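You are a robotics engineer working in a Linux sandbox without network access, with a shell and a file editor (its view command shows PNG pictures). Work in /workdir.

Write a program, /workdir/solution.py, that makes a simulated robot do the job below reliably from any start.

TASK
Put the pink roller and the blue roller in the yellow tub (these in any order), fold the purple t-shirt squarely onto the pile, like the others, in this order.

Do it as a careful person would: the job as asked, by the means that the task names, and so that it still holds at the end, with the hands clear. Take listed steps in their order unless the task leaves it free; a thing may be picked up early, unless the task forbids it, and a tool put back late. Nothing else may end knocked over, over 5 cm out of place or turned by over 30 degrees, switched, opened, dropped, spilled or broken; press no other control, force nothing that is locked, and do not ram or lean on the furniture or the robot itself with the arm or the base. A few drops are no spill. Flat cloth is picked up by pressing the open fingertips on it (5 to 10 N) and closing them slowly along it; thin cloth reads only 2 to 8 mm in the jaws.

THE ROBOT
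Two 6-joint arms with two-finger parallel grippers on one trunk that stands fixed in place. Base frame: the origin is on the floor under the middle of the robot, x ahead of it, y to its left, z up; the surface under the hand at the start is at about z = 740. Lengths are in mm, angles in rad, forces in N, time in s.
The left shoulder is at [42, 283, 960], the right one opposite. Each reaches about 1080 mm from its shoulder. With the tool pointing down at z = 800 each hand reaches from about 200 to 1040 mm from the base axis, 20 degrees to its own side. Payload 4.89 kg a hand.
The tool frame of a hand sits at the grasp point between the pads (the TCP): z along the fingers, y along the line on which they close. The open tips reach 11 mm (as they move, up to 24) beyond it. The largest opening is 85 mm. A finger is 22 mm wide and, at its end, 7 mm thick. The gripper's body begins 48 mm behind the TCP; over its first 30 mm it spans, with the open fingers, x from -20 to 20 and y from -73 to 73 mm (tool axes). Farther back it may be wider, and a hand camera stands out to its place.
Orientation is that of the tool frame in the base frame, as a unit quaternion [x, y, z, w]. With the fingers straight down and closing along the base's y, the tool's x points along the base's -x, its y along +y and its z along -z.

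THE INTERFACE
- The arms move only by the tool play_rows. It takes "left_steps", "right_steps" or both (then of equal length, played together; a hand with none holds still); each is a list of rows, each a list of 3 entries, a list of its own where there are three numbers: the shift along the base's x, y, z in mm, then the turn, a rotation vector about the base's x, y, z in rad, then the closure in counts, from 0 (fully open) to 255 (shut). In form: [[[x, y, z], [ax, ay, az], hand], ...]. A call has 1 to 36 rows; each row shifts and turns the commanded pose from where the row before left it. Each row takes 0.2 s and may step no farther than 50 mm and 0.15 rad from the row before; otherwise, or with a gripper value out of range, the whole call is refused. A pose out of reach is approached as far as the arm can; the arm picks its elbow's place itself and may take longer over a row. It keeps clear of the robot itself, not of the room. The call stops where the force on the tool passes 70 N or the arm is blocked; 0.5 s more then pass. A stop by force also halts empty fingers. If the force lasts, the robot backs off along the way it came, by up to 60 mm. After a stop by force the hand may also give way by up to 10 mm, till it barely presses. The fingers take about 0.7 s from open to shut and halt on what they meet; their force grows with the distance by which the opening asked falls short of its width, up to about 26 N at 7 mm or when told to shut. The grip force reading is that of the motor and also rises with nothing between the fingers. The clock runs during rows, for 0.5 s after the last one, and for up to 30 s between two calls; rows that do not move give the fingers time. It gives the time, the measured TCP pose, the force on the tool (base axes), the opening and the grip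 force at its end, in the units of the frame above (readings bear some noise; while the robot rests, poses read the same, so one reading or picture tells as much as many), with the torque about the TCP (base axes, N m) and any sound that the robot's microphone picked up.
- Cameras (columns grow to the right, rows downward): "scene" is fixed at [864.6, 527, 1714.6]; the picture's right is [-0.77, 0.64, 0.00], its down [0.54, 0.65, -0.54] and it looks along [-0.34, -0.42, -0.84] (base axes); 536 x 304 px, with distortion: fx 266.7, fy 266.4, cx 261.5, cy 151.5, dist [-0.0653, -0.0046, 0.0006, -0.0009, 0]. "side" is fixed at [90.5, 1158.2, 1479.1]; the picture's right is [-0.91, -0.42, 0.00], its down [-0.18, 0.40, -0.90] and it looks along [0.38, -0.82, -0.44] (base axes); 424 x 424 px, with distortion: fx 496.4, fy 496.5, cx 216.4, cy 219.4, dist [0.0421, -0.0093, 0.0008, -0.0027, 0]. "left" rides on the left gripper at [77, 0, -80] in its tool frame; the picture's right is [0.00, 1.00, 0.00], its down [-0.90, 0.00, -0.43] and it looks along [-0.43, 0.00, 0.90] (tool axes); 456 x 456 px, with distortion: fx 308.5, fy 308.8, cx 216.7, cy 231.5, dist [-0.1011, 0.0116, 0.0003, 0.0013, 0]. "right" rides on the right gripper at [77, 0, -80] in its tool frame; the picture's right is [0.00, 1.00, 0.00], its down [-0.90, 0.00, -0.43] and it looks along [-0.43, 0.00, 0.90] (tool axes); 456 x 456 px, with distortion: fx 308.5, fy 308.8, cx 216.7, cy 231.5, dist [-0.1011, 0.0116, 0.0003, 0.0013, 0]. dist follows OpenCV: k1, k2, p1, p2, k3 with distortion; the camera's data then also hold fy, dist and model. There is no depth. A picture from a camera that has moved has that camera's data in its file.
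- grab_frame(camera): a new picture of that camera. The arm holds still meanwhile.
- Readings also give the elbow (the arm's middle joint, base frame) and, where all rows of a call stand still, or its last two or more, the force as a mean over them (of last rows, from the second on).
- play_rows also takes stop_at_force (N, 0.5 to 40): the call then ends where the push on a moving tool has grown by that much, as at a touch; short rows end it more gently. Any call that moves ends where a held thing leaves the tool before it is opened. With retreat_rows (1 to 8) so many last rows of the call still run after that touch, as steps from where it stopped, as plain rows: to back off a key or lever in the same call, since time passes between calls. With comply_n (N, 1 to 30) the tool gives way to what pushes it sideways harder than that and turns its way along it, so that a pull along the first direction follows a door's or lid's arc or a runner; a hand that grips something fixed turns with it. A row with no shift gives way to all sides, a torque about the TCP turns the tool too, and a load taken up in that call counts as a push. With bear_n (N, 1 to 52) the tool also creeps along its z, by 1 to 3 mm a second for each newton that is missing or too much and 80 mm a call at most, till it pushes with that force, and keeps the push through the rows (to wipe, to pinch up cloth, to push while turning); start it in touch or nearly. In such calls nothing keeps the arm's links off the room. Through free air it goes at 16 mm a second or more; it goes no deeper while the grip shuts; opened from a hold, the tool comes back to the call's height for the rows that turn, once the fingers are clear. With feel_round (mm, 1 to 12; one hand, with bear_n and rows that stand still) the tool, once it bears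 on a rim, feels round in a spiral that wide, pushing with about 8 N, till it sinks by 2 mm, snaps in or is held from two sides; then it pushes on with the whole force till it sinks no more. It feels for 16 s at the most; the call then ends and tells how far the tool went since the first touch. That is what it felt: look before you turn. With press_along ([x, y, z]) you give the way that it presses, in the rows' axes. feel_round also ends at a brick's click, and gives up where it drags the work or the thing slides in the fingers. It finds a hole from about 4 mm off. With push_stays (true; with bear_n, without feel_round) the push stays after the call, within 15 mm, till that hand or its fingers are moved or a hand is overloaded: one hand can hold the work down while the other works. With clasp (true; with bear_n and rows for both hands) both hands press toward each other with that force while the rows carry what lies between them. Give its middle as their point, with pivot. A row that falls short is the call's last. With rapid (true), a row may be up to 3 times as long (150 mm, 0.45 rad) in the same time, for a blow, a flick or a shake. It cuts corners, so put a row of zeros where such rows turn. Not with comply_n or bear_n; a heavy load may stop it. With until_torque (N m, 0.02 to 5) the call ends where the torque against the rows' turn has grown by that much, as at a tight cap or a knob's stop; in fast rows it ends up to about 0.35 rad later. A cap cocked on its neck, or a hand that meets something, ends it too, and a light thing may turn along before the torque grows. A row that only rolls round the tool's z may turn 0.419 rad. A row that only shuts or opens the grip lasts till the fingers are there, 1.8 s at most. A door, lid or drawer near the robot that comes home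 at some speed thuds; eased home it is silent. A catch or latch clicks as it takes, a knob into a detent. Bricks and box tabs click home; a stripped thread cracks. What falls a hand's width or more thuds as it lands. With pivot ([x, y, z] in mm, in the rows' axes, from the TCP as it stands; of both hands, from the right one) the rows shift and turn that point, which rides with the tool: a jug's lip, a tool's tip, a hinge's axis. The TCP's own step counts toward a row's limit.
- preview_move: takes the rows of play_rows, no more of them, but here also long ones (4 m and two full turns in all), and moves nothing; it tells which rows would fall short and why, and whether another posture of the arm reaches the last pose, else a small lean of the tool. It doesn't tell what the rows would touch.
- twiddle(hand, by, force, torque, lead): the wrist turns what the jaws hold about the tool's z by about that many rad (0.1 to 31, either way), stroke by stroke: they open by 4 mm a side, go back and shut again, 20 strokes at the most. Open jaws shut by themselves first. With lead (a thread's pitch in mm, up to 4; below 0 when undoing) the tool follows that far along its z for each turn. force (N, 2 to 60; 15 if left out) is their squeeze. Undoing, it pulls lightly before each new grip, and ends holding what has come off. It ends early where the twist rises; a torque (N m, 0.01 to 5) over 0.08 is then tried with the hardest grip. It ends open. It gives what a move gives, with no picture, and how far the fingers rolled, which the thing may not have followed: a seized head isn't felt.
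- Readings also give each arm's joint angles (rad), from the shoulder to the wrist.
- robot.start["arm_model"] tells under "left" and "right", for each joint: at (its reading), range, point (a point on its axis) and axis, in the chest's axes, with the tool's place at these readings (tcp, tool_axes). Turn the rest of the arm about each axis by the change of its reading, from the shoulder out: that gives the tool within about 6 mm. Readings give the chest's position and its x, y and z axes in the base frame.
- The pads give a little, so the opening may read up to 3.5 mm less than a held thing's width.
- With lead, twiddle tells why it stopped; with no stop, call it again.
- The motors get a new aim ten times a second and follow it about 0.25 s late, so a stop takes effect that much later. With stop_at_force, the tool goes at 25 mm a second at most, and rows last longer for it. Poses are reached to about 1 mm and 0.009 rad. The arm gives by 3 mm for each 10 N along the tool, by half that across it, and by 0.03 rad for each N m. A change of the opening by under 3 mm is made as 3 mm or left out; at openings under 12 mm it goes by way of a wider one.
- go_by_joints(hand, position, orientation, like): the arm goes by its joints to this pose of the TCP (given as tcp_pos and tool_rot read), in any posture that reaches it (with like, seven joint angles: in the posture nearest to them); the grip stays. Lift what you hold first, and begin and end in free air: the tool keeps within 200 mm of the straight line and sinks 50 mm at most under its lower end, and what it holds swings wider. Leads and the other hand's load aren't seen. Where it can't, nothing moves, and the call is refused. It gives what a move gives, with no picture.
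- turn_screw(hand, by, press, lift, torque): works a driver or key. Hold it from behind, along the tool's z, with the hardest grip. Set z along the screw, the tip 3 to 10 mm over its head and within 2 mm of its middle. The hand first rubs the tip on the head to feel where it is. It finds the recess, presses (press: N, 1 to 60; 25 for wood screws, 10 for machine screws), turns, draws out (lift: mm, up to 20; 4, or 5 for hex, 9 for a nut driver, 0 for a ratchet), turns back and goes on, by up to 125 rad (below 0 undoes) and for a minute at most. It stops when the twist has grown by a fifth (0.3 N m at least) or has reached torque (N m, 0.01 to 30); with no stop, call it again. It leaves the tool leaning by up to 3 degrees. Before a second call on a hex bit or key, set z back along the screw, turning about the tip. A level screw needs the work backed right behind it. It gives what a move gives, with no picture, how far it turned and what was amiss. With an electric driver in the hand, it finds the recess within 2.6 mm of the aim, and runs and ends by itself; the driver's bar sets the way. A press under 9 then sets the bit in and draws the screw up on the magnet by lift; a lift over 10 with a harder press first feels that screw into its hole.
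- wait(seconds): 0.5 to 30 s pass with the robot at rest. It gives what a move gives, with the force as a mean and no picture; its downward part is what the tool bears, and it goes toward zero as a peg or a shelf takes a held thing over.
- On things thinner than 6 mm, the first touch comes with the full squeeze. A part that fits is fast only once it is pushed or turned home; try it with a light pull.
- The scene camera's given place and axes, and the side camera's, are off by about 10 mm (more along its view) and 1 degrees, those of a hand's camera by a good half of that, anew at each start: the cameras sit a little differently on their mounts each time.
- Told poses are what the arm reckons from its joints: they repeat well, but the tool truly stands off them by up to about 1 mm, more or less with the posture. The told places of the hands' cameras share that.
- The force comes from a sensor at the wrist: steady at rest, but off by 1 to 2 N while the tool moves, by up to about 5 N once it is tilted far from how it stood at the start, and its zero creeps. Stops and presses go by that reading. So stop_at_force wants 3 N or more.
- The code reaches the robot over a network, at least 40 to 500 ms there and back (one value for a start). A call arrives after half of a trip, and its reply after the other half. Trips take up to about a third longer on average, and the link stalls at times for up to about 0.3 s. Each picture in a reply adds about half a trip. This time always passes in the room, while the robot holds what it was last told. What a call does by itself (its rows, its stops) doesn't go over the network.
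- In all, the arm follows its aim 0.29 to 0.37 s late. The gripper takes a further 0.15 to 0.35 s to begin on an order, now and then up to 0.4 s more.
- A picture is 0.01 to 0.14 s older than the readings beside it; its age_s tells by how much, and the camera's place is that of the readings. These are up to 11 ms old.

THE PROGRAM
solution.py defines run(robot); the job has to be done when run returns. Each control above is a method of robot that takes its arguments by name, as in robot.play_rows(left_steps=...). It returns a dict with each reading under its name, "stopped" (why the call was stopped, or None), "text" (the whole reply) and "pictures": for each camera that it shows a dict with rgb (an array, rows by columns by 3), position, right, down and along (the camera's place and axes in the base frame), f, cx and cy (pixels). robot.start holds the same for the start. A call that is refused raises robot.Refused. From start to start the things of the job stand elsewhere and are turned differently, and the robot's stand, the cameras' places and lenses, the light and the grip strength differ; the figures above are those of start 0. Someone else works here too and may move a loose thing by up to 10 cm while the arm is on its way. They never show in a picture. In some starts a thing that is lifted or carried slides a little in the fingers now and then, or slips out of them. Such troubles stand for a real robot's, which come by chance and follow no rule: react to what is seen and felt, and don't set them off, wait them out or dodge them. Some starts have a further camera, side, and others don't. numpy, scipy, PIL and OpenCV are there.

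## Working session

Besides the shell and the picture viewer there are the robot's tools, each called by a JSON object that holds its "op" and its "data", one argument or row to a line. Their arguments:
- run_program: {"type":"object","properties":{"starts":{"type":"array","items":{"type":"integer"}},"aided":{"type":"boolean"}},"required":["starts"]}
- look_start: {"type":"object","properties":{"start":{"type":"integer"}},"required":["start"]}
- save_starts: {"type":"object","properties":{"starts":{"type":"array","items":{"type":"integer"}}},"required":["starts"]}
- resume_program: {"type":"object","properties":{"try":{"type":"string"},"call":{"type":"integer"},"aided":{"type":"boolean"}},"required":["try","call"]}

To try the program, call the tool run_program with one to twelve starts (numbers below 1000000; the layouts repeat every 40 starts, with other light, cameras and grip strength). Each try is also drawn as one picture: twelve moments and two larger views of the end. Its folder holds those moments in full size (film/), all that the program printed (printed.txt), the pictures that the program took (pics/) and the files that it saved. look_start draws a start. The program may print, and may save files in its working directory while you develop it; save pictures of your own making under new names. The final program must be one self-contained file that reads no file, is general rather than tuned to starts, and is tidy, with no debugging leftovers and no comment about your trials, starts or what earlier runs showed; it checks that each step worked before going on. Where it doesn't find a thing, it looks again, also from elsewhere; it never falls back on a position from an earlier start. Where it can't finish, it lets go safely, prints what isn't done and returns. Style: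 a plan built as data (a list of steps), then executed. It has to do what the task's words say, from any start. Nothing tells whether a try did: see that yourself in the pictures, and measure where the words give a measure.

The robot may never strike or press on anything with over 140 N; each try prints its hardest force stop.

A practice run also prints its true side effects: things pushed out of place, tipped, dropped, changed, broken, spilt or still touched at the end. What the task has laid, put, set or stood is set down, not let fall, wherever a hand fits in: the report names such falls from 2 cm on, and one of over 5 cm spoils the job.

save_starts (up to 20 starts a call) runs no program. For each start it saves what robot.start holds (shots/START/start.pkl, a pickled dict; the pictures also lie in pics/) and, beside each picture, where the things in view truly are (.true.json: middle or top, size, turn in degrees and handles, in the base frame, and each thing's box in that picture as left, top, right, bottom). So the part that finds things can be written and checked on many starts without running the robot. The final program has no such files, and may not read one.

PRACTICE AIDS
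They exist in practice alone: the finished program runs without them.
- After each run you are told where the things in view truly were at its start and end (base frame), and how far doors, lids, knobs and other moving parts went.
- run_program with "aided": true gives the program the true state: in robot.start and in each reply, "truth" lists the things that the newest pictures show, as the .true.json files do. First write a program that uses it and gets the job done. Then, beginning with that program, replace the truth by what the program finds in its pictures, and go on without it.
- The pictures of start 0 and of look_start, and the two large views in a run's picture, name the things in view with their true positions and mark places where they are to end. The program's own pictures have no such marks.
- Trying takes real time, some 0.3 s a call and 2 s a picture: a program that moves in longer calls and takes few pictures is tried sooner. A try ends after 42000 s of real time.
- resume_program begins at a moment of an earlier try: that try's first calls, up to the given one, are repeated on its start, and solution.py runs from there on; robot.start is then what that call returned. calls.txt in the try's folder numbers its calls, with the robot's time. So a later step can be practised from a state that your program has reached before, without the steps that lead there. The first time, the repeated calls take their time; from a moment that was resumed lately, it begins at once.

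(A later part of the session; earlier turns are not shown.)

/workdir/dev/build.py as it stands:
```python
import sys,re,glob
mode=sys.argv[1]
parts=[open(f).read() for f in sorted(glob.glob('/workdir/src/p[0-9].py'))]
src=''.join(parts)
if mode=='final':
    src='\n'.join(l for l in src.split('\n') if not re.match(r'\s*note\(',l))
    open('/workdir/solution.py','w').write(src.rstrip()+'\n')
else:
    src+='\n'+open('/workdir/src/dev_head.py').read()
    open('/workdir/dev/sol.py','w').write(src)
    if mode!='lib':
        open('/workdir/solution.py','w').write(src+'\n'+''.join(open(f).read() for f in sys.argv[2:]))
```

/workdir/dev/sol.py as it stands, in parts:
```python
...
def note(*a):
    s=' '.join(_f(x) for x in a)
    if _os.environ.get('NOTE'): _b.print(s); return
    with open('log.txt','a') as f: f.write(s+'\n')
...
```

```bash
cd /workdir && python3 dev/build.py final && python3 dev/lint.py && grep -c "note(\|Spy" solution.py; diff final_030.py solution.py; awk 'length>125' solution.py | head
```

```text
undefined []
unused ['run', '_', '__init__']
attrs unused set()
0
804c804
<     """Set down whatever the hands hold, open them and take them up."""
---
>     """Set down whatever the hands hold, cloth well inside the table's edge; open them and take them up."""
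806a807,816
>     carriers = [hand for hand in holders if rig.opening(hand) < 25]
> 
>     def over(ahead, height):
>         return each(lambda h: leaned(h, pose((job.edge + ahead, job.middle + 110 * SIDE[h] * (len(carriers) - 1)),
>                                              height, rig.aim[h][3])), carriers)
> 
>     if any(rig.aim[hand][2] > TABLE_Z + 130 or rig.aim[hand][0] < job.edge + 5 for hand in carriers):
>         rig.attempt({**each(lambda h: raised(h, rig.aim[h], 380), carriers),
>                      **each(job.rest, [h for h in HANDS if h not in holders])})
>         rig.attempt(over(280, 380), over(220, 110))
808,813d817
<         now = rig.aim[hand]
<         if now[2] > TABLE_Z + 130 and rig.opening(hand) < 25:
<             over = np.array([job.edge + 200, job.middle + 110 * SIDE[hand] * (len(holders) - 1)])
<             rig.attempt({hand: leaned(hand, pose(over + [60, 0], now[2] - TABLE_Z, now[3])),
<                          **each(job.rest, [h for h in HANDS if h not in holders])})
<             rig.attempt({hand: leaned(hand, pose(over, 110, now[3]))})
815c819
<             low = 4 if rig.opening(hand) > 25 else 25
---
>             low = 25 if hand in carriers else 4
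897c901,902
<     They are given for the hands that would lay the shirt on its front if it lay so now.
---
>     They are given for the hands that would lay the shirt on its front if it lay so now,
>     and lie deeper in the cloth where a fingertip would else come down beyond the table's edge.
903a909,910
>             short = max(job.edge + 32, 240) - min(point[0] for point in points.values())
>             points = each(lambda h: points[h] + np.clip(short, 0, 30) * max(0.0, collar.down[0]) * collar.down)
1034c1041
< def lay_by_shoulders(job, points, down, known):
---
> def lay_by_shoulders(job, cloth, points, down, known):
1043c1050,1051
<     lay(job, span, near_end(job, span, np.interp(job.edge, [400, 550], [75, 40])))
---
>     inset = cloth.inside([points[hand] for hand in HANDS]).mean()
>     lay(job, span, near_end(job, span, inset + np.interp(job.edge, [400, 550], [66, 35])))
1050c1058
<     lay(job, 410, near_end(job, 410, min(45, 490 - job.edge)), 470)
---
>     lay(job, 410, near_end(job, 410, np.clip(490 - job.edge, 15, 45)), 470)
1135c1143,1144
<             changed = lay_by_shoulders(job, swapped(points) if face_up else points, collar.down, lies_open or face_up)
---
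>             points = swapped(points) if face_up else points
>             changed = lay_by_shoulders(job, cloth, points, collar.down, lies_open or face_up)
1152c1161
< HALF_WIDTH = 93         # of the strip that is left when both sides are folded in
---
> HALF_WIDTH = 92         # of the strip that is left when both sides are folded in
1246c1255
<             fold_in(job, side, corner - [11, 20], (2 * HALF_WIDTH - SHIRT_WIDTH / 2 + 26, job.length - 23), 11, 32, 0.45)
---
>             fold_in(job, side, corner - [11, 20], (2 * HALF_WIDTH - SHIRT_WIDTH / 2 + 23, job.length - 22), 11, 32, 0.45)
1271c1280,1281
<     frame = frame_along(job.frame, *(side_line(job.frame, cloth, 1) + side_line(job.frame, cloth, -1)) / 2)
---
>     uv, ends = on_shirt(job.frame, cloth.points), (50, job.length - 50)
>     frame = frame_along(job.frame, *np.polyfit(ends, [uv[abs(uv[:, 1] - v) < 20, 0].mean() for v in ends], 1))
1453c1463
<     Step(TAKE_OUT, take_out, (), TAKE_OUT),
---
>     Step(TAKE_OUT, take_out, (), None),
1463,1464c1473,1475
< TRIES_A_STEP = 4
< TIME_LIMIT = 1500       # s of the robot's time
---
> TRIES_A_STEP = 4        # before the plan is taken up again at an earlier step
> LAST_TRIES = 6          # for a step that names none
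> TIME_LIMIT = 1500       # s of the robot's time, after which nothing is tried again
1470c1481
<     while at < len(plan) and job.rig.reading["t"] < TIME_LIMIT:
---
>     while at < len(plan):
1479,1481c1490
<             if isinstance(trouble, Spoilt) or job.setbacks == TRIES_A_STEP:
<                 if step.if_spoilt is None:
<                     break
---
>             if step.if_spoilt and (isinstance(trouble, Spoilt) or job.setbacks == TRIES_A_STEP):
1482a1492,1493
>             if job.setbacks == LAST_TRIES or job.rig.reading["t"] > TIME_LIMIT:
>                 break
1490d1500
<         let_go(job)
```

```bash
cd /workdir && python3 dev/build.py final && python3 dev/lint.py; wc solution.py; ls runs | tail -5
```

```text
undefined []
unused ['__init__', '_', 'run']
attrs unused set()
 1501  8750 70081 solution.py
030_start251
030_start252
030_start254
030_start255
031_start250
```

```bash
cd /workdir && sed -n 1,420p solution.py
```

```text
"""Put two rollers in a tub, then fold a t-shirt onto a pile of folded ones.

Lengths are in mm, angles in rad, all in the base frame. A pose is
[x, y, z, yaw, lean_x, lean_y]: where the shut fingertips are, the turn about
the vertical (0 closes along y), and how far the fingers point away from
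straight down toward x and y.
"""
import itertools
from collections import namedtuple

import cv2
import numpy as np
from scipy import ndimage, optimize, spatial
from scipy.spatial.transform import Rotation

HANDS = ("left", "right")
SIDE = {"left": 1, "right": -1}
OTHER = {"left": "right", "right": "left"}
QUARTER = np.pi / 2
TABLE_Z = 740.0
FINGER = 23.8                       # shut fingertips beyond the TCP
CAMERA = np.array([77.0, 0.0, -80.0 - FINGER])
POINTING_DOWN = Rotation.from_quat([0, 1, 0, 0])


class Setback(Exception):
    """A step did not work out and is to be tried again."""


class Spoilt(Setback):
    """What earlier steps achieved is lost; the plan says where to take it up again."""


# ---------------------------------------------------------------- geometry

def unit(v):
    return np.asarray(v, float) / max(np.linalg.norm(v), 1e-9)


def heading(angle):
    return np.array([np.cos(angle), np.sin(angle)])


def angle_of(v):
    return float(np.arctan2(v[1], v[0]))


def turned(points, angle):
    c, s = np.cos(angle), np.sin(angle)
    return np.asarray(points, float) @ np.array([[c, s], [-s, c]])


def nearest_turn(angle, near=0.0, period=np.pi):
    return near + (angle - near + period / 2) % period - period / 2


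def pose(xy, height, yaw=0.0, lean=(0.0, 0.0)):
    """A pose with the shut fingertips this high over the table."""
    return np.array([xy[0], xy[1], TABLE_Z + height, yaw, lean[0], lean[1]], float)


def shifted(p, dx=0.0, dy=0.0, dz=0.0):
    return p + np.array([dx, dy, dz, 0, 0, 0])


def rotation_of(p):
    return Rotation.from_rotvec([p[5], -p[4], 0]) * Rotation.from_euler("z", p[3]) * POINTING_DOWN


def along_fingers(p):
    return rotation_of(p).apply([0, 0, 1])


def camera_pose(xy, height, pitch=-0.3, yaw=0.0):
    """The pose that puts the hand's camera there; at pitch -0.44 it looks straight down."""
    p = pose(xy, height, yaw, pitch * heading(yaw))
    p[:3] -= rotation_of(p).apply(CAMERA)
    return p


def tip_shortfall(opening):
    """How much shorter the fingers are at this opening than when shut."""
    return float(np.interp(opening, [20, 40, 60, 85], [0, 1.7, 5.3, 13.1]))


def shoulder(hand):
    return np.array([60.0, 420.0 * SIDE[hand]])


def wrist_of(hand, p):
    """The wrist as seen from the shoulder, and the direction in which the arm is swung."""
    wrist = p[:3] - (242 + FINGER) * along_fingers(p) - [*shoulder(hand), 960]
    return wrist, angle_of(wrist) + SIDE[hand] * np.arcsin(min(1, 133.3 / np.hypot(*wrist[:2])))


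def wrist_axes(hand, p):
    """The direction of the elbow's axis, and that of the short link before the hand."""
    swing = wrist_of(hand, p)[1]
    normal = np.array([-np.sin(swing), np.cos(swing), 0])
    return normal, unit(np.cross(along_fingers(p), normal))


def forearm_end(hand, p):
    """Where the forearm ends, as seen from the shoulder."""
    normal, link = wrist_axes(hand, p)
    joint = wrist_of(hand, p)[0] - 100 * link
    return joint - normal * (joint @ normal)


def roll_of(hand, p):
    """How far the last joint is turned from the middle of its range."""
    x, y, _ = rotation_of(p).inv().apply(wrist_axes(hand, p)[1])
    return abs(nearest_turn(np.arctan2(y, -x), wrist_of(hand, p)[1] - p[3], 2 * np.pi))


def in_reach(hand, p, span=800.0):
    """Whether the arm can bridge to this pose's wrist without folding onto itself."""
    return np.hypot(*wrist_of(hand, p)[0][:2]) > 310 and np.linalg.norm(forearm_end(hand, p)) < span


def off_wall(p, wall):
    """Whether the right forearm and camera keep clear of a wall at this y."""
    return (shoulder("right")[1] + forearm_end("right", p)[1] > wall + 85
            and p[1] + rotation_of(p).apply(CAMERA)[1] > wall + 30)


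def leaned(hand, p, outward=None, most=1.3):
    """The pose with its fingers leaning as far outward, or inward, as reaching it needs."""
    outward = unit(p[:2] - shoulder(hand)) if outward is None else outward
    if np.linalg.norm(p[:2] - shoulder(hand)) < 480:
        outward = -outward
    for amount in np.arange(0, most + 0.01, 0.025):
        q = np.r_[p[:4], p[4:] + amount * outward]
        if in_reach(hand, q) or np.hypot(*q[4:]) > 1.35:
            break
    return q


def with_tips(p, opening):
    """The pose that has the lowest edge of the open fingertips where p has the shut ones."""
    rise = np.abs(rotation_of(p).as_matrix()[2, :2]) @ [11, opening / 2]
    return shifted(p, *(tip_shortfall(opening) * along_fingers(p) + [0, 0, rise]))


def view_of(hand, xy, height):
    """A pose, as nearly overhead as reach allows, whose picture has xy in its clear middle."""
    for pitch in np.arange(-0.17, 0.8, 0.04):
        p = camera_pose((xy[0] - height * np.tan(pitch + 0.17), xy[1]), height, pitch)
        if in_reach(hand, p):
            break
    return p


def raised(hand, p, height):
    """The pose, taken up to this height if it is lower."""
    return leaned(hand, shifted(p, dz=max(0.0, TABLE_Z + height - p[2])))


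def each(make, hands=HANDS):
    return {hand: make(hand) for hand in hands}


# ---------------------------------------------------------------- pictures

UNKNOWN, WOOD, PURPLE, PINK, BLUE, YELLOW, GREEN, PALE = range(8)


class Eye:
    """What has been learnt about one hand camera: its colour cast and its seat on the mount."""

    def __init__(self):
        self.wood = []
        self.offset = np.zeros(6)

    def colours(self, rgb):
        """A colour name for each pixel, from its tint relative to the table's wood."""
        light = np.log(cv2.GaussianBlur(rgb.astype(np.float32), (0, 0), 1.0) + 2)
        red, blue = light[..., 0] - light[..., 1], light[..., 2] - light[..., 1]
        bright = light.max(2)
        if len(self.wood) < 6:      # the table is the yellowest of the large pale surfaces
            pale = (bright > np.percentile(bright, 90) - 0.7) & (blue > -0.6)
            woody = pale & (abs(blue - np.percentile(blue[pale], 15)) < 0.06)
            self.wood.append([np.median(a[woody]) for a in (red, blue, bright)])
        red0, blue0, bright0 = np.median(self.wood, axis=0)
        red, blue = red - red0, blue - blue0
        rules = [(bright < bright0 - 1.35, UNKNOWN),
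                 (blue < -0.35, YELLOW),
                 ((blue > 0.33) & (red > -0.08) & (red < 0.6 * blue - 0.1), PURPLE),
                 ((blue > 0.3) & (red < -0.13), BLUE),
                 ((blue > 0.15) & (red > 0.11), PINK),
                 ((blue < 0.17) & (red < -0.16), GREEN),
                 ((blue < 0.085) & (abs(red) < 0.09), WOOD),
                 (bright > bright0 - 0.6, PALE)]
        return np.select(*zip(*rules), UNKNOWN)

    def calibrate(self, pictures):
        """Find the offset with which the rays to the same spots in several pictures meet."""
        features = [p.features() for p in pictures]
        pairs = [(i, j, features[i][0][best.queryIdx], features[j][0][best.trainIdx])
                 for i, j in itertools.combinations(range(len(pictures)), 2)
                 if min(len(features[i][0]), len(features[j][0])) > 1
                 for best, second in cv2.BFMatcher().knnMatch(features[i][1], features[j][1], k=2)
                 if best.distance < 0.8 * second.distance]
        if len(pairs) < 12:
            return
        first, second, ray1, ray2 = map(np.array, zip(*pairs))
        scale = np.repeat([5.0, 0.009], 3)

        def misses(x):
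            origins, axes = map(np.array, zip(*[p.mounted(x * scale) for p in pictures]))
            a = np.einsum("nij,nj->ni", axes[first], ray1)
            b = np.einsum("nij,nj->ni", axes[second], ray2)
            base, normal = origins[second] - origins[first], np.cross(a, b)
            spread = np.linalg.norm(normal, axis=1) + 1e-9
            along = [(np.cross(base, r) * normal).sum(1) / spread ** 2 for r in (b, a)]
            gap = (base * normal).sum(1) / spread / np.hypot(*along) * pictures[0].focal[0]
            return gap, origins[first, 2] + along[0] * a[:, 2] - TABLE_Z, spread

        x = np.zeros(6)
        gap, height, spread = misses(x)
        usable = (abs(gap) < 10) & (height > -40) & (height < 110) & (spread > 0.1)
        for noise in (3.0, 1.0, 0.5):
            x = optimize.least_squares(lambda x: np.r_[misses(x)[0][usable] / noise, 0.6 * x],
                                       x, loss="cauchy").x
        self.offset = x * scale


class Picture:
    """A hand camera's picture with its colours and its geometry."""

    def __init__(self, shot, eye):
        self.eye, self.rgb = eye, np.asarray(shot["rgb"])
        self.told_origin = np.asarray(shot["position"], float)
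        self.told_axes = np.stack([shot["right"], shot["down"], shot["along"]], 1)
        self.focal = np.array([shot["f"], shot.get("fy", shot["f"])])
        self.middle = np.array([shot["cx"], shot["cy"]])
        self.distortion = np.asarray(shot.get("dist", np.zeros(5)), float)
        self.colour = eye.colours(self.rgb)

    def mounted(self, offset=None):
        offset = self.eye.offset if offset is None else offset
        return (self.told_origin + self.told_axes @ offset[:3],
                self.told_axes @ Rotation.from_rotvec(offset[3:]).as_matrix())

    def own_rays(self, pixels):
        plain = (np.asarray(pixels, float).reshape(-1, 1, 2) - self.middle) / self.focal
        plain = cv2.undistortPoints(plain, np.eye(3), self.distortion).reshape(-1, 2)
        rays = np.c_[plain, np.ones(len(plain))]
        return rays / np.linalg.norm(rays, axis=1, keepdims=True)

    def places(self, mask, height):
        """Where the masked pixels lie if they are this high over the table."""
        if not mask.any():
            return np.zeros((0, 2))
        origin, axes = self.mounted()
        rays = self.own_rays(np.argwhere(mask)[:, ::-1]) @ axes.T
        return origin[:2] + rays[:, :2] * (TABLE_Z + height - origin[2]) / np.minimum(rays[:, 2:], -0.05)

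    def pixels(self, xy, height):
        origin, axes = self.mounted()
        seen = (np.concatenate([xy, np.full_like(xy[..., :1], TABLE_Z + height)], -1) - origin) @ axes
        plain = np.clip(seen[..., :2] / np.maximum(seen[..., 2:], 1.0), -1.2, 1.2)
        r2 = (plain ** 2).sum(-1, keepdims=True)
        return plain * (1 + self.distortion[0] * r2 + self.distortion[1] * r2 ** 2) * self.focal + self.middle

    def mask(self, *colours):
        return np.isin(self.colour, colours)

    def blobs(self, *colours, least=60):
        """The connected patches of these colours, the largest first."""
        mask = ndimage.binary_closing(np.pad(self.mask(*colours), 3, mode="edge"), iterations=2)
        labels, _ = ndimage.label(ndimage.binary_opening(mask, iterations=1)[3:-3, 3:-3])
        sizes = np.bincount(labels.ravel())[1:]
        return [ndimage.binary_fill_holes(labels == i + 1) for i in np.argsort(-sizes)[:6] if sizes[i] >= least]

    def outline(self, blob):
        """The blob's edge pixels, as far as it stands against the table."""
        table = ndimage.binary_opening(self.mask(WOOD), iterations=3)
        edge = blob & ~ndimage.binary_erosion(blob, border_value=1)
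        return edge & ndimage.binary_dilation(table, iterations=7)

    def features(self):
        grey = cv2.cvtColor(self.rgb, cv2.COLOR_RGB2GRAY)
        grey = np.clip(grey * (190 / np.percentile(grey, 90)), 0, 255).astype(np.uint8)
        clear = np.ones(grey.shape, np.uint8)
        clear[265:, :175] = clear[265:, 285:] = clear[425:] = 0      # the fingers
        sift = cv2.SIFT_create(600, contrastThreshold=0.012, enable_precise_upscale=True)
        points, descriptors = sift.detectAndCompute(grey, clear)
        return (self.own_rays([p.pt for p in points]) if points else []), descriptors


# ---------------------------------------------------------------- the arms

class Rig:
    """Moves the hands through poses and keeps track of what they were last told."""

    def __init__(self, robot):
        self.robot, self.reading = robot, robot.start
        self.eyes = each(lambda hand: Eye())
        self.aim = each(self.measured)
        self.jaws = each(self.opening)

    def measured(self, hand, near=0.0):
        turn = Rotation.from_quat(self.reading[hand + "_tool_rot"])
        axis = turn.apply([0, 0, 1])
        lean = unit(axis[:2]) * np.arctan2(np.hypot(*axis[:2]), -axis[2])
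        upright = Rotation.from_rotvec([lean[1], -lean[0], 0]).inv() * turn * POINTING_DOWN.inv()
        yaw = nearest_turn(upright.as_rotvec()[2], near, 2 * np.pi)
        return np.r_[self.reading[hand + "_tcp_pos"] + FINGER * axis, yaw, lean]

    def opening(self, hand):
        return self.reading[hand + "_opening"]

    def force(self, hand):
        return np.array(self.reading[hand + "_ft_force"], float)

    def look(self, hand):
        return Picture(self.robot.grab_frame(camera=hand)["pictures"][hand], self.eyes[hand])

    def with_detours(self, legs):
        """The legs, with leaning stops put in where the straight way would leave an arm's reach."""
        at = dict(self.aim)
        for leg in legs:
            moved = [hand for hand in HANDS if hand in leg]
            for share in (0.25, 0.5, 0.75):
                midway = each(lambda h: at[h] + share * (leg[h] - at[h]), moved)
                if not all(in_reach(h, midway[h], 810) for h in moved):
                    yield {**leg, **each(lambda h: leaned(h, midway[h]), moved)}
            yield leg
            at.update(each(leg.get, moved))

    def rows(self, legs, hands):
        """Cut straight legs into rows; gives each hand's rows and the poses they lead to."""
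        rows, poses = each(lambda hand: [], hands), each(lambda hand: [self.aim[hand]], hands)
        jaws = dict(self.jaws)
        for leg in legs:
            jaws.update(leg.get("jaws", {}))
            change = each(lambda hand: leg.get(hand, poses[hand][-1]) - poses[hand][-1], hands)
            need = max(max(np.linalg.norm(c[:3]) / leg.get("step", 46), np.linalg.norm(c[3:]) / 0.135)
                       for c in change.values())
            count = max(leg.get("rows", 1), int(np.ceil(need - 1e-6)))
            for hand, _ in itertools.product(hands, range(count)):
                a = poses[hand][-1]
                b = a + change[hand] / count
                shift = b[:3] - a[:3] - FINGER * (along_fingers(b) - along_fingers(a))
                turn = (rotation_of(b) * rotation_of(a).inv()).as_rotvec()
                closure = int(np.clip(round(255 * (1 - jaws[hand] / 85)), 0, 255))
                rows[hand].append([shift.tolist(), turn.tolist(), closure])
                poses[hand].append(b)
        return rows, poses

    def attempt(self, *legs, **options):
        """Move through the legs; gives None, or why the move ended early.

        A leg maps hands to poses; "jaws" maps hands to openings, "step" is the
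        longest row and "rows" the least number of them.
        """
        hands = [h for h in HANDS if any(h in leg or h in leg.get("jaws", {}) for leg in legs)]
        rows, poses = self.rows(self.with_detours(legs), hands)
        for first in range(0, len(rows[hands[0]]), 36):
            part = each(lambda hand: rows[hand][first:first + 36], hands)
            self.reading = self.robot.play_rows(**{h + "_steps": part[h] for h in hands}, **options)
            why = self.reading["stopped"] or ("out of reach" if "out of reach" in self.reading["text"] else None)
            for hand in hands:
                told = poses[hand][first + len(part[hand])]
                there = self.measured(hand, told[3] if not why else (told[3] + self.aim[hand][3]) / 2)
                slack = 3 + 0.35 * np.linalg.norm(self.force(hand))
                astray = why or np.linalg.norm(there[:3] - told[:3]) > slack
                self.aim[hand] = there if astray else told
                closures = [row[2] for row in part[hand]]
                ordered = 85 * (1 - closures[-1] / 255)
                if not why or len(set(closures)) == 1:
                    self.jaws[hand] = ordered
            if why:
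                return why
        return None

    def go(self, *legs, **options):
        why = self.attempt(*legs, **options)
        if why:
            raise Setback("the move ended early: " + why)

    def holds(self, hand):
        return self.jaws[hand] < 1 and self.opening(hand) > 0.8


# ---------------------------------------------------------------- the room

Box = namedtuple("Box", "centre yaw half")      # half[0] lies along heading(yaw)
TUB_LEVELS = ((50, 0), (25, 2), (2, 5))         # (height, inset) of a thing's outline
PILE_LEVELS = ((34, 3), (22, 0), (8, 0))
LOADED_LEVELS = ((55, 3), (45, 0), (8, 0))
PILE_HEIGHT = 41
ROLLER_RADIUS = 16.5
BASKET_RIM = 60


def outside(box, points, rounding=12):
    """How far points lie outside a box; below 0 inside."""
    over = abs(turned(points - box.centre, -box.yaw)) - box.half + rounding
    return np.linalg.norm(np.maximum(over, 0), axis=-1) + np.minimum(over.max(-1), 0) - rounding


def bounding_box(points):
    """The smallest box round the points, with its long side first."""
    centre, size, degrees = cv2.minAreaRect(points.astype(np.float32))
    yaw = np.radians(degrees) + (QUARTER if size[0] < size[1] else 0)
    return Box(np.array(centre), nearest_turn(yaw), np.array([max(size), min(size)]) / 2)


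def squared(box):
    """The same box, told by the side that is nearest to the x axis."""
    yaw = nearest_turn(box.yaw, 0, QUARTER)
    return Box(box.centre, yaw, box.half[::-1] if abs(np.sin(yaw - box.yaw)) > 0.5 else box.half)


def corners(box):
    return box.centre + turned(box.half * [[1, 1], [1, -1], [-1, -1], [-1, 1]], box.yaw)
```

{"op": "run_program", "data": {
  "starts": [290,299,266,347,319,330,256,272,273,258,276,265]
}}

```text
start 290: the program ran to its end; ended at 392 s after 240 calls; force stops 0; side effects: none; picture: runs/032_start290/film.png
truly, at the start (base frame, mm): pink roller middle [716.0, -169.0, 756.0], turned 166.0 degrees; roller tub top [679.0, -394.0, 744.0], turned -116.0 degrees; blue roller middle [728.0, -250.0, 756.0], turned 0.0 degrees; purple pyjama t-shirt middle [905.0, 415.0, 770.0], its own corners (two of the hem, then the upper outer ends) [[998.0, 353.0, 746.0], [842.0, 329.0, 746.0], [884.0, 358.0, 759.0], [981.0, 447.0, 745.0]], the middle of its top edge [829.0, 434.0, 745.0], 22% lying open; yellow tub middle [679.0, -394.0, 765.0], turned -116.0 degrees
truly, at the end (base frame, mm): pink roller middle [686.0, -379.0, 760.0], turned -115.0 degrees; roller tub top [679.0, -394.0, 744.0], turned -116.0 degrees; blue roller middle [667.0, -424.0, 761.0], turned 65.0 degrees; purple pyjama t-shirt middle [918.0, -527.0, 795.0], its own corners (two of the hem, then the upper outer ends) [[1049.0, -520.0, 791.0], [1022.0, -556.0, 792.0], [902.0, -476.0, 799.0], [891.0, -503.0, 798.0]], the middle of its top edge [1029.0, -499.0, 797.0], 27% lying open; yellow tub middle [679.0, -394.0, 765.0], turned -116.0 degrees; white globe bulb middle [788.0, 614.0, 777.0], turned 90.0 degrees; white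 globe bulb middle [788.0, 680.0, 777.0], turned 90.0 degrees; white globe bulb middle [868.0, 614.0, 777.0], turned 90.0 degrees

start 299: the program ran to its end; ended at 437 s after 265 calls; force stops 0; side effects: none; picture: runs/032_start299/film.png
truly, at the start (base frame, mm): pink roller middle [789.0, -245.0, 756.0], turned 28.0 degrees; roller tub top [687.0, -475.0, 744.0], turned -62.0 degrees; blue roller middle [713.0, -175.0, 756.0], turned 27.0 degrees; purple pyjama t-shirt middle [924.0, 385.0, 770.0], its own corners (two of the hem, then the upper outer ends) [[1019.0, 326.0, 746.0], [864.0, 296.0, 746.0], [904.0, 327.0, 759.0], [999.0, 419.0, 745.0]], the middle of its top edge [848.0, 401.0, 745.0], 22% lying open; yellow tub middle [687.0, -475.0, 765.0], turned -62.0 degrees
truly, at the end (base frame, mm): pink roller middle [699.0, -502.0, 761.0], turned -63.0 degrees; roller tub top [687.0, -475.0, 744.0], turned -62.0 degrees; blue roller middle [674.0, -453.0, 761.0], turned -63.0 degrees; purple pyjama t-shirt middle [920.0, -533.0, 797.0], its own corners (two of the hem, then the upper outer ends) [[1049.0, -516.0, 796.0], [1027.0, -576.0, 795.0], [928.0, -502.0, 805.0], [914.0, -498.0, 792.0]], the middle of its top edge [1025.0, -526.0, 802.0], 26% lying open; yellow tub middle [687.0, -475.0, 765.0], turned -62.0 degrees; white globe bulb middle [788.0, 614.0, 777.0], turned 90.0 degrees; white globe bulb middle [788.0, 680.0, 777.0], turned 90.0 degrees; white globe bulb middle [868.0, 614.0, 777.0], turned 90.0 degrees

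start 266: the program ran to its end; ended at 384 s after 230 calls; force stops 0; side effects: none; picture: runs/032_start266/film.png
truly, at the start (base frame, mm): pink roller middle [721.0, -171.0, 756.0], turned -176.0 degrees; roller tub top [705.0, -420.0, 744.0], turned -88.0 degrees; blue roller middle [688.0, -289.0, 756.0], turned -4.0 degrees; purple pyjama t-shirt middle [912.0, 382.0, 770.0], its own corners (two of the hem, then the upper outer ends) [[1003.0, 317.0, 746.0], [846.0, 297.0, 746.0], [888.0, 325.0, 759.0], [989.0, 411.0, 745.0]], the middle of its top edge [836.0, 403.0, 745.0], 22% lying open; white laundry basket middle [911.0, 363.0, 770.0], turned -2.0 degrees; white globe bulb middle [788.0, 614.0, 777.0], turned 90.0 degrees; yellow tub middle [705.0, -420.0, 765.0], turned -88.0 degrees; white globe bulb middle [868.0, 614.0, 777.0], turned 90.0 degrees; white globe bulb middle [788.0, 680.0, 777.0], turned 90.0 degrees; grey bulb tray middle [868.0, 647.0, 751.0], turned -90.0 degrees; white globe bulb middle [868.0, 680.0, 777.0], turned 90.0 degrees
truly, at the end (base frame, mm): pink roller middle [703.0, -451.0, 761.0], turned -88.0 degrees; roller tub top [705.0, -420.0, 744.0], turned -88.0 degrees; blue roller middle [702.0, -398.0, 761.0], turned -88.0 degrees; purple pyjama t-shirt middle [920.0, -526.0, 796.0], its own corners (two of the hem, then the upper outer ends) [[1037.0, -513.0, 800.0], [1035.0, -562.0, 795.0], [933.0, -460.0, 798.0], [898.0, -488.0, 796.0]], the middle of its top edge [1022.0, -537.0, 799.0], 26% lying open; yellow tub middle [705.0, -420.0, 765.0], turned -88.0 degrees; white globe bulb middle [788.0, 614.0, 777.0], turned 90.0 degrees

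start 347: the program ran to its end; ended at 890 s after 480 calls; force stops 0; side effects: none; picture: runs/032_start347/film.png
truly, at the start (base frame, mm): pink roller middle [702.0, -271.0, 756.0], turned 174.0 degrees; roller tub top [682.0, -600.0, 744.0], turned -81.0 degrees; blue roller middle [748.0, -358.0, 756.0], turned 158.0 degrees; purple pyjama t-shirt middle [911.0, 274.0, 770.0], its own corners (two of the hem, then the upper outer ends) [[981.0, 187.0, 746.0], [824.0, 210.0, 746.0], [873.0, 225.0, 759.0], [993.0, 281.0, 745.0]], the middle of its top edge [844.0, 314.0, 745.0], 22% lying open; yellow tub middle [682.0, -600.0, 765.0], turned -81.0 degrees; white laundry basket middle [905.0, 255.0, 770.0], turned -18.0 degrees
truly, at the end (base frame, mm): pink roller middle [677.0, -626.0, 761.0], turned 99.0 degrees; roller tub top [682.0, -600.0, 744.0], turned -81.0 degrees; blue roller middle [670.0, -571.0, 761.0], turned 98.0 degrees; purple pyjama t-shirt middle [923.0, -627.0, 796.0], its own corners (two of the hem, then the upper outer ends) [[1036.0, -564.0, 789.0], [1031.0, -670.0, 792.0], [936.0, -620.0, 805.0], [921.0, -593.0, 789.0]], the middle of its top edge [1038.0, -624.0, 785.0], 27% lying open; yellow tub middle [682.0, -600.0, 765.0], turned -81.0 degrees
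lay the t-shirt on the pile: a corner of the shirt sticks out
take the t-shirt out: the left hand has no cloth
take the t-shirt out: the left hand has no cloth

start 319: the program ran to its end; ended at 449 s after 257 calls; force stops 0; side effects: none; picture: runs/032_start319/film.png
truly, at the start (base frame, mm): pink roller middle [740.0, -180.0, 756.0], turned 6.0 degrees; roller tub top [692.0, -434.0, 744.0], turned -104.0 degrees; blue roller middle [712.0, -261.0, 756.0], turned 30.0 degrees; purple pyjama t-shirt middle [910.0, 365.0, 770.0], its own corners (two of the hem, then the upper outer ends) [[1020.0, 342.0, 746.0], [884.0, 261.0, 746.0], [912.0, 304.0, 759.0], [969.0, 422.0, 745.0]], the middle of its top edge [833.0, 354.0, 745.0], 22% lying open; yellow tub middle [692.0, -434.0, 765.0], turned -104.0 degrees
truly, at the end (base frame, mm): pink roller middle [696.0, -411.0, 760.0], turned -103.0 degrees; roller tub top [692.0, -434.0, 744.0], turned -104.0 degrees; blue roller middle [683.0, -457.0, 761.0], turned 75.0 degrees; purple pyjama t-shirt middle [922.0, -526.0, 796.0], its own corners (two of the hem, then the upper outer ends) [[1056.0, -481.0, 785.0], [1002.0, -546.0, 787.0], [938.0, -500.0, 797.0], [914.0, -521.0, 793.0]], the middle of its top edge [1044.0, -513.0, 791.0], 26% lying open; yellow tub middle [692.0, -434.0, 765.0], turned -104.0 degrees; white globe bulb middle [788.0, 614.0, 777.0], turned 90.0 degrees

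start 330: the program ran to its end; ended at 582 s after 307 calls; force stops 0; side effects: none; picture: runs/032_start330/film.png
truly, at the start (base frame, mm): pink roller middle [716.0, -169.0, 756.0], turned 166.0 degrees; roller tub top [679.0, -394.0, 744.0], turned -116.0 degrees; blue roller middle [728.0, -250.0, 756.0], turned 0.0 degrees; purple pyjama t-shirt middle [905.0, 415.0, 770.0], its own corners (two of the hem, then the upper outer ends) [[998.0, 353.0, 746.0], [842.0, 329.0, 746.0], [884.0, 358.0, 759.0], [981.0, 447.0, 745.0]], the middle of its top edge [829.0, 434.0, 745.0], 22% lying open; yellow tub middle [679.0, -394.0, 765.0], turned -116.0 degrees; white laundry basket middle [905.0, 396.0, 770.0], turned 0.0 degrees
truly, at the end (base frame, mm): pink roller middle [684.0, -365.0, 761.0], turned 64.0 degrees; roller tub top [679.0, -394.0, 744.0], turned -116.0 degrees; blue roller middle [663.0, -415.0, 761.0], turned -116.0 degrees; purple pyjama t-shirt middle [923.0, -528.0, 796.0], its own corners (two of the hem, then the upper outer ends) [[1031.0, -429.0, 785.0], [1044.0, -563.0, 790.0], [908.0, -520.0, 805.0], [912.0, -524.0, 786.0]], the middle of its top edge [1017.0, -525.0, 789.0], 27% lying open; yellow tub middle [679.0, -394.0, 765.0], turned -116.0 degrees; white globe bulb middle [788.0, 614.0, 777.0], turned 90.0 degrees; white globe bulb middle [868.0, 614.0, 777.0], turned 90.0 degrees

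start 256: the program ran to its end; ended at 356 s after 222 calls; force stops 0; side effects: none; picture: runs/032_start256/film.png
truly, at the start (base frame, mm): pink roller middle [736.0, -128.0, 756.0], turned 149.0 degrees; roller tub top [618.0, -427.0, 744.0], turned -117.0 degrees; blue roller middle [644.0, -137.0, 756.0], turned -172.0 degrees; purple pyjama t-shirt middle [863.0, 457.0, 770.0], its own corners (two of the hem, then the upper outer ends) [[956.0, 395.0, 746.0], [799.0, 370.0, 746.0], [841.0, 399.0, 759.0], [938.0, 488.0, 745.0]], the middle of its top edge [786.0, 475.0, 745.0], 22% lying open; white laundry basket middle [863.0, 438.0, 770.0], turned 0.0 degrees; white globe bulb middle [738.0, 664.0, 777.0], turned 90.0 degrees; white globe bulb middle [818.0, 664.0, 777.0], turned 90.0 degrees; yellow tub middle [618.0, -427.0, 765.0], turned -117.0 degrees; white globe bulb middle [898.0, 664.0, 777.0], turned 90.0 degrees
truly, at the end (base frame, mm): pink roller middle [623.0, -402.0, 761.0], turned -117.0 degrees; roller tub top [618.0, -427.0, 744.0], turned -117.0 degrees; blue roller middle [598.0, -452.0, 761.0], turned -117.0 degrees; purple pyjama t-shirt middle [875.0, -476.0, 797.0], its own corners (two of the hem, then the upper outer ends) [[1012.0, -418.0, 789.0], [1010.0, -526.0, 809.0], [857.0, -441.0, 805.0], [868.0, -458.0, 803.0]], the middle of its top edge [947.0, -461.0, 796.0], 27% lying open; yellow tub middle [618.0, -427.0, 765.0], turned -117.0 degrees; white globe bulb middle [738.0, 664.0, 777.0], turned 90.0 degrees; white laundry basket middle [863.0, 438.0, 770.0], turned 0.0 degrees; folded pink t-shirt middle [882.0, -477.0, 771.0], turned -90.0 degrees

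start 272: the program ran to its end; ended at 959 s after 544 calls; force stops 0; side effects: none; picture: runs/032_start272/film.png
truly, at the start (base frame, mm): pink roller middle [661.0, -125.0, 756.0], turned 176.0 degrees; roller tub top [616.0, -427.0, 744.0], turned -102.0 degrees; blue roller middle [663.0, -247.0, 756.0], turned 158.0 degrees; purple pyjama t-shirt middle [881.0, 413.0, 770.0], its own corners (two of the hem, then the upper outer ends) [[972.0, 348.0, 746.0], [815.0, 329.0, 746.0], [858.0, 356.0, 759.0], [958.0, 442.0, 745.0]], the middle of its top edge [806.0, 434.0, 745.0], 22% lying open; yellow tub middle [616.0, -427.0, 765.0], turned -102.0 degrees; white laundry basket middle [881.0, 394.0, 770.0], turned -2.0 degrees; folded pink t-shirt middle [878.0, -480.0, 771.0], turned -89.0 degrees; folded green t-shirt middle [887.0, -476.0, 750.0], turned -91.0 degrees; white globe bulb middle [738.0, 664.0, 777.0], turned 90.0 degrees; white globe bulb middle [818.0, 664.0, 777.0], turned 90.0 degrees
truly, at the end (base frame, mm): pink roller middle [619.0, -398.0, 761.0], turned 78.0 degrees; roller tub top [616.0, -427.0, 744.0], turned -102.0 degrees; blue roller middle [610.0, -450.0, 761.0], turned 78.0 degrees; purple pyjama t-shirt middle [880.0, -477.0, 796.0], its own corners (two of the hem, then the upper outer ends) [[989.0, -397.0, 798.0], [988.0, -513.0, 791.0], [881.0, -468.0, 801.0], [880.0, -448.0, 786.0]], the middle of its top edge [990.0, -474.0, 789.0], 25% lying open; yellow tub middle [616.0, -427.0, 765.0], turned -102.0 degrees; white globe bulb middle [738.0, 664.0, 777.0], turned 90.0 degrees; folded pink t-shirt middle [882.0, -476.0, 771.0], turned -91.0 degrees
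take the t-shirt out: the left hand has no cloth
lay the t-shirt on the pile: a corner of the shirt sticks out

start 273: the program ran to its end; ended at 390 s after 226 calls; force stops 0; side effects: none; picture: runs/032_start273/film.png
truly, at the start (base frame, mm): pink roller middle [659.0, -114.0, 756.0], turned -172.0 degrees; roller tub top [612.0, -409.0, 744.0], turned -80.0 degrees; blue roller middle [754.0, -190.0, 756.0], turned 165.0 degrees; purple pyjama t-shirt middle [895.0, 440.0, 770.0], its own corners (two of the hem, then the upper outer ends) [[983.0, 370.0, 746.0], [825.0, 359.0, 746.0], [869.0, 384.0, 759.0], [974.0, 464.0, 745.0]], the middle of its top edge [821.0, 465.0, 745.0], 22% lying open; white laundry basket middle [894.0, 421.0, 770.0], turned -5.0 degrees; white globe bulb middle [738.0, 664.0, 777.0], turned 90.0 degrees; yellow tub middle [612.0, -409.0, 765.0], turned -80.0 degrees; white globe bulb middle [818.0, 664.0, 777.0], turned 90.0 degrees
truly, at the end (base frame, mm): pink roller middle [612.0, -435.0, 760.0], turned 99.0 degrees; roller tub top [612.0, -409.0, 744.0], turned -80.0 degrees; blue roller middle [604.0, -383.0, 761.0], turned 100.0 degrees; purple pyjama t-shirt middle [872.0, -481.0, 795.0], its own corners (two of the hem, then the upper outer ends) [[997.0, -457.0, 791.0], [954.0, -524.0, 805.0], [935.0, -464.0, 789.0], [853.0, -431.0, 796.0]], the middle of its top edge [982.0, -468.0, 791.0], 28% lying open; yellow tub middle [612.0, -409.0, 765.0], turned -80.0 degrees; white globe bulb middle [738.0, 664.0, 777.0], turned 90.0 degrees; folded pink t-shirt middle [876.0, -479.0, 771.0], turned -91.0 degrees

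start 258: the program ran to its end; ended at 834 s after 421 calls; force stops 0; side effects: none; picture: runs/032_start258/film.png
truly, at the start (base frame, mm): pink roller middle [353.0, -226.0, 756.0], turned -164.0 degrees; roller tub top [328.0, -555.0, 744.0], turned -100.0 degrees; blue roller middle [403.0, -344.0, 756.0], turned -145.0 degrees; purple pyjama t-shirt middle [599.0, 341.0, 770.0], its own corners (two of the hem, then the upper outer ends) [[686.0, 271.0, 746.0], [528.0, 260.0, 746.0], [572.0, 285.0, 759.0], [677.0, 365.0, 745.0]], the middle of its top edge [524.0, 366.0, 745.0], 22% lying open; folded pink t-shirt middle [578.0, -581.0, 771.0], turned -89.0 degrees; folded green t-shirt middle [586.0, -576.0, 750.0], turned -91.0 degrees; white laundry basket middle [597.0, 322.0, 770.0], turned -5.0 degrees; yellow tub middle [328.0, -555.0, 765.0], turned -100.0 degrees; white globe bulb middle [598.0, 564.0, 777.0], turned 90.0 degrees
truly, at the end (base frame, mm): pink roller middle [335.0, -503.0, 760.0], turned 80.0 degrees; roller tub top [328.0, -555.0, 744.0], turned -100.0 degrees; blue roller middle [322.0, -579.0, 761.0], turned 80.0 degrees; purple pyjama t-shirt middle [583.0, -578.0, 797.0], its own corners (two of the hem, then the upper outer ends) [[704.0, -536.0, 789.0], [693.0, -614.0, 788.0], [606.0, -569.0, 804.0], [592.0, -567.0, 786.0]], the middle of its top edge [688.0, -577.0, 796.0], 25% lying open; yellow tub middle [328.0, -555.0, 765.0], turned -100.0 degrees; white globe bulb middle [438.0, 564.0, 777.0], turned 90.0 degrees; folded pink t-shirt middle [579.0, -578.0, 771.0], turned -91.0 degrees; white globe bulb middle [518.0, 564.0, 777.0], turned 90.0 degrees; white laundry basket middle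 [597.0, 322.0, 770.0], turned -5.0 degrees; folded green t-shirt middle [584.0, -583.0, 750.0], turned -91.0 degrees; white globe bulb middle [438.0, 630.0, 777.0], turned 90.0 degrees; white globe bulb middle [598.0, 564.0, 777.0], turned 90.0 degrees; white globe bulb middle [518.0, 630.0, 777.0], turned 90.0 degrees; grey bulb tray middle [518.0, 597.0, 751.0], turned -90.0 degrees
lay the t-shirt on the pile: the shirt is not folded squarely

start 276: the program ran to its end; ended at 511 s after 273 calls; force stops 0; side effects: none; picture: runs/032_start276/film.png
truly, at the start (base frame, mm): pink roller middle [427.0, -172.0, 756.0], turned 173.0 degrees; roller tub top [349.0, -368.0, 744.0], turned -110.0 degrees; blue roller middle [355.0, -212.0, 756.0], turned 39.0 degrees; purple pyjama t-shirt middle [603.0, 422.0, 770.0], its own corners (two of the hem, then the upper outer ends) [[706.0, 380.0, 746.0], [558.0, 324.0, 746.0], [593.0, 361.0, 759.0], [671.0, 468.0, 745.0]], the middle of its top edge [524.0, 424.0, 745.0], 22% lying open; white laundry basket middle [607.0, 403.0, 770.0], turned 12.0 degrees; yellow tub middle [349.0, -368.0, 765.0], turned -110.0 degrees
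truly, at the end (base frame, mm): pink roller middle [363.0, -328.0, 761.0], turned 70.0 degrees; roller tub top [349.0, -368.0, 744.0], turned -110.0 degrees; blue roller middle [346.0, -387.0, 761.0], turned 70.0 degrees; purple pyjama t-shirt middle [574.0, -478.0, 796.0], its own corners (two of the hem, then the upper outer ends) [[687.0, -441.0, 789.0], [694.0, -537.0, 793.0], [590.0, -484.0, 788.0], [561.0, -438.0, 797.0]], the middle of its top edge [672.0, -496.0, 804.0], 26% lying open; yellow tub middle [349.0, -368.0, 765.0], turned -110.0 degrees; folded pink t-shirt middle [582.0, -478.0, 771.0], turned -91.0 degrees; folded green t-shirt middle [586.0, -483.0, 750.0], turned -91.0 degrees; white laundry basket middle [607.0, 403.0, 770.0], turned 12.0 degrees

start 265: the program ran to its end; ended at 484 s after 276 calls; force stops 0; side effects: none; picture: runs/032_start265/film.png
truly, at the start (base frame, mm): pink roller middle [676.0, -145.0, 756.0], turned 9.0 degrees; roller tub top [623.0, -406.0, 744.0], turned -90.0 degrees; blue roller middle [595.0, -77.0, 756.0], turned 160.0 degrees; purple pyjama t-shirt middle [830.0, 509.0, 770.0], its own corners (two of the hem, then the upper outer ends) [[927.0, 454.0, 746.0], [773.0, 419.0, 746.0], [813.0, 450.0, 759.0], [904.0, 546.0, 745.0]], the middle of its top edge [753.0, 523.0, 745.0], 21% lying open; yellow tub middle [623.0, -406.0, 765.0], turned -90.0 degrees; folded pink t-shirt middle [828.0, -431.0, 771.0], turned -89.0 degrees; folded green t-shirt middle [836.0, -426.0, 750.0], turned -91.0 degrees; white laundry basket middle [832.0, 491.0, 770.0], turned 4.0 degrees
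truly, at the end (base frame, mm): pink roller middle [618.0, -376.0, 761.0], turned 90.0 degrees; roller tub top [623.0, -406.0, 744.0], turned -90.0 degrees; blue roller middle [619.0, -433.0, 761.0], turned -90.0 degrees; purple pyjama t-shirt middle [832.0, -430.0, 795.0], its own corners (two of the hem, then the upper outer ends) [[942.0, -408.0, 792.0], [935.0, -462.0, 797.0], [848.0, -432.0, 786.0], [843.0, -339.0, 786.0]], the middle of its top edge [945.0, -442.0, 797.0], 25% lying open; yellow tub middle [623.0, -406.0, 765.0], turned -90.0 degrees; folded pink t-shirt middle [830.0, -426.0, 771.0], turned -91.0 degrees; white globe bulb middle [688.0, 714.0, 777.0], turned 90.0 degrees; folded green t-shirt middle [833.0, -431.0, 750.0], turned -91.0 degrees; white laundry basket middle [832.0, 491.0, 770.0], turned 4.0 degrees
```

```bash
cd /workdir && cp solution.py final_032.py && cp -r src src_032 && python3 dev/fin.py end runs/032_* ; python3 dev/t43.py runs/032_*
```

```text
032_start256 size 260x214 fill 0.88 turn 2 deg beyond pile edges [-4. 20. -4.  5.] motif y 11.0
032_start258 size 236x210 fill 0.93 turn 2 deg beyond pile edges [-7.  2. -4.  2.] motif y 1.0
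032_start276 size 230x206 fill 0.93 turn 3 deg beyond pile edges [-2. -7. -8. -1.] motif y -3.0
032_start290 size 237x205 fill 0.91 turn 0 deg beyond pile edges [-0. -6. -9. -2.] motif y 18.0
032_start299 size 241x209 fill 0.93 turn 1 deg beyond pile edges [-5.  3. -3.  1.] motif y 11.0
032_start319 size 254x209 fill 0.91 turn 2 deg beyond pile edges [-1.  7. -2.  2.] motif y 7.0
032_start265 size 242x206 fill 0.90 turn 2 deg beyond pile edges [-8.  8. -3. -6.] motif y -1.0
032_start266 size 240x202 fill 0.93 turn -0 deg beyond pile edges [ 0. -4. -7. -6.] motif y -1.0
032_start272 size 245x212 fill 0.91 turn -2 deg beyond pile edges [-3.  6. -1. -4.] motif y 12.0
032_start273 size 238x226 fill 0.91 turn 2 deg beyond pile edges [-4. -1.  5.  7.] motif y 17.0
032_start330 size 244x220 fill 0.88 turn 1 deg beyond pile edges [-7.  7. -0.  5.] motif y -10.0
032_start347 size 240x219 fill 0.92 turn -1 deg beyond pile edges [-5.  2.  0.  4.] motif y 9.0
032/256 near  -0  -0 | far  18   4 | right   4   2 | left  10   6 | sticks [7]
032/258 near   2   1 | far   3   2 | right   5   3 | left   4   2 | sticks []
032/265 near   3   2 | far  12   8 | right   9   2 | left   5   2 | sticks [7]
032/266 near   2  -0 | far  12   6 | right   2   0 | left   4   2 | sticks [6]
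032/272 near   2   1 | far  14   8 | right   2   1 | left   7   5 | sticks [8]
032/273 near   2   2 | far   6   2 | right  10   5 | left   4   4 | sticks [6]
032/276 near   0   0 | far   6   4 | right   6   2 | left   4   4 | sticks [4]
032/290 near   1   1 | far   6   4 | right   4   3 | left   8   6 | sticks [6]
032/299 near   2   1 | far   5   3 | right   2   2 | left   2   2 | sticks []
032/319 near   3   2 | far  16  11 | right   3   1 | left   3   2 | sticks [13]
032/330 near  -0  -0 | far  14  10 | right   2   2 | left  14   7 | sticks [11]
032/347 near   3   2 | far  10   3 | right   2   1 | left   6   4 | sticks [4]
```

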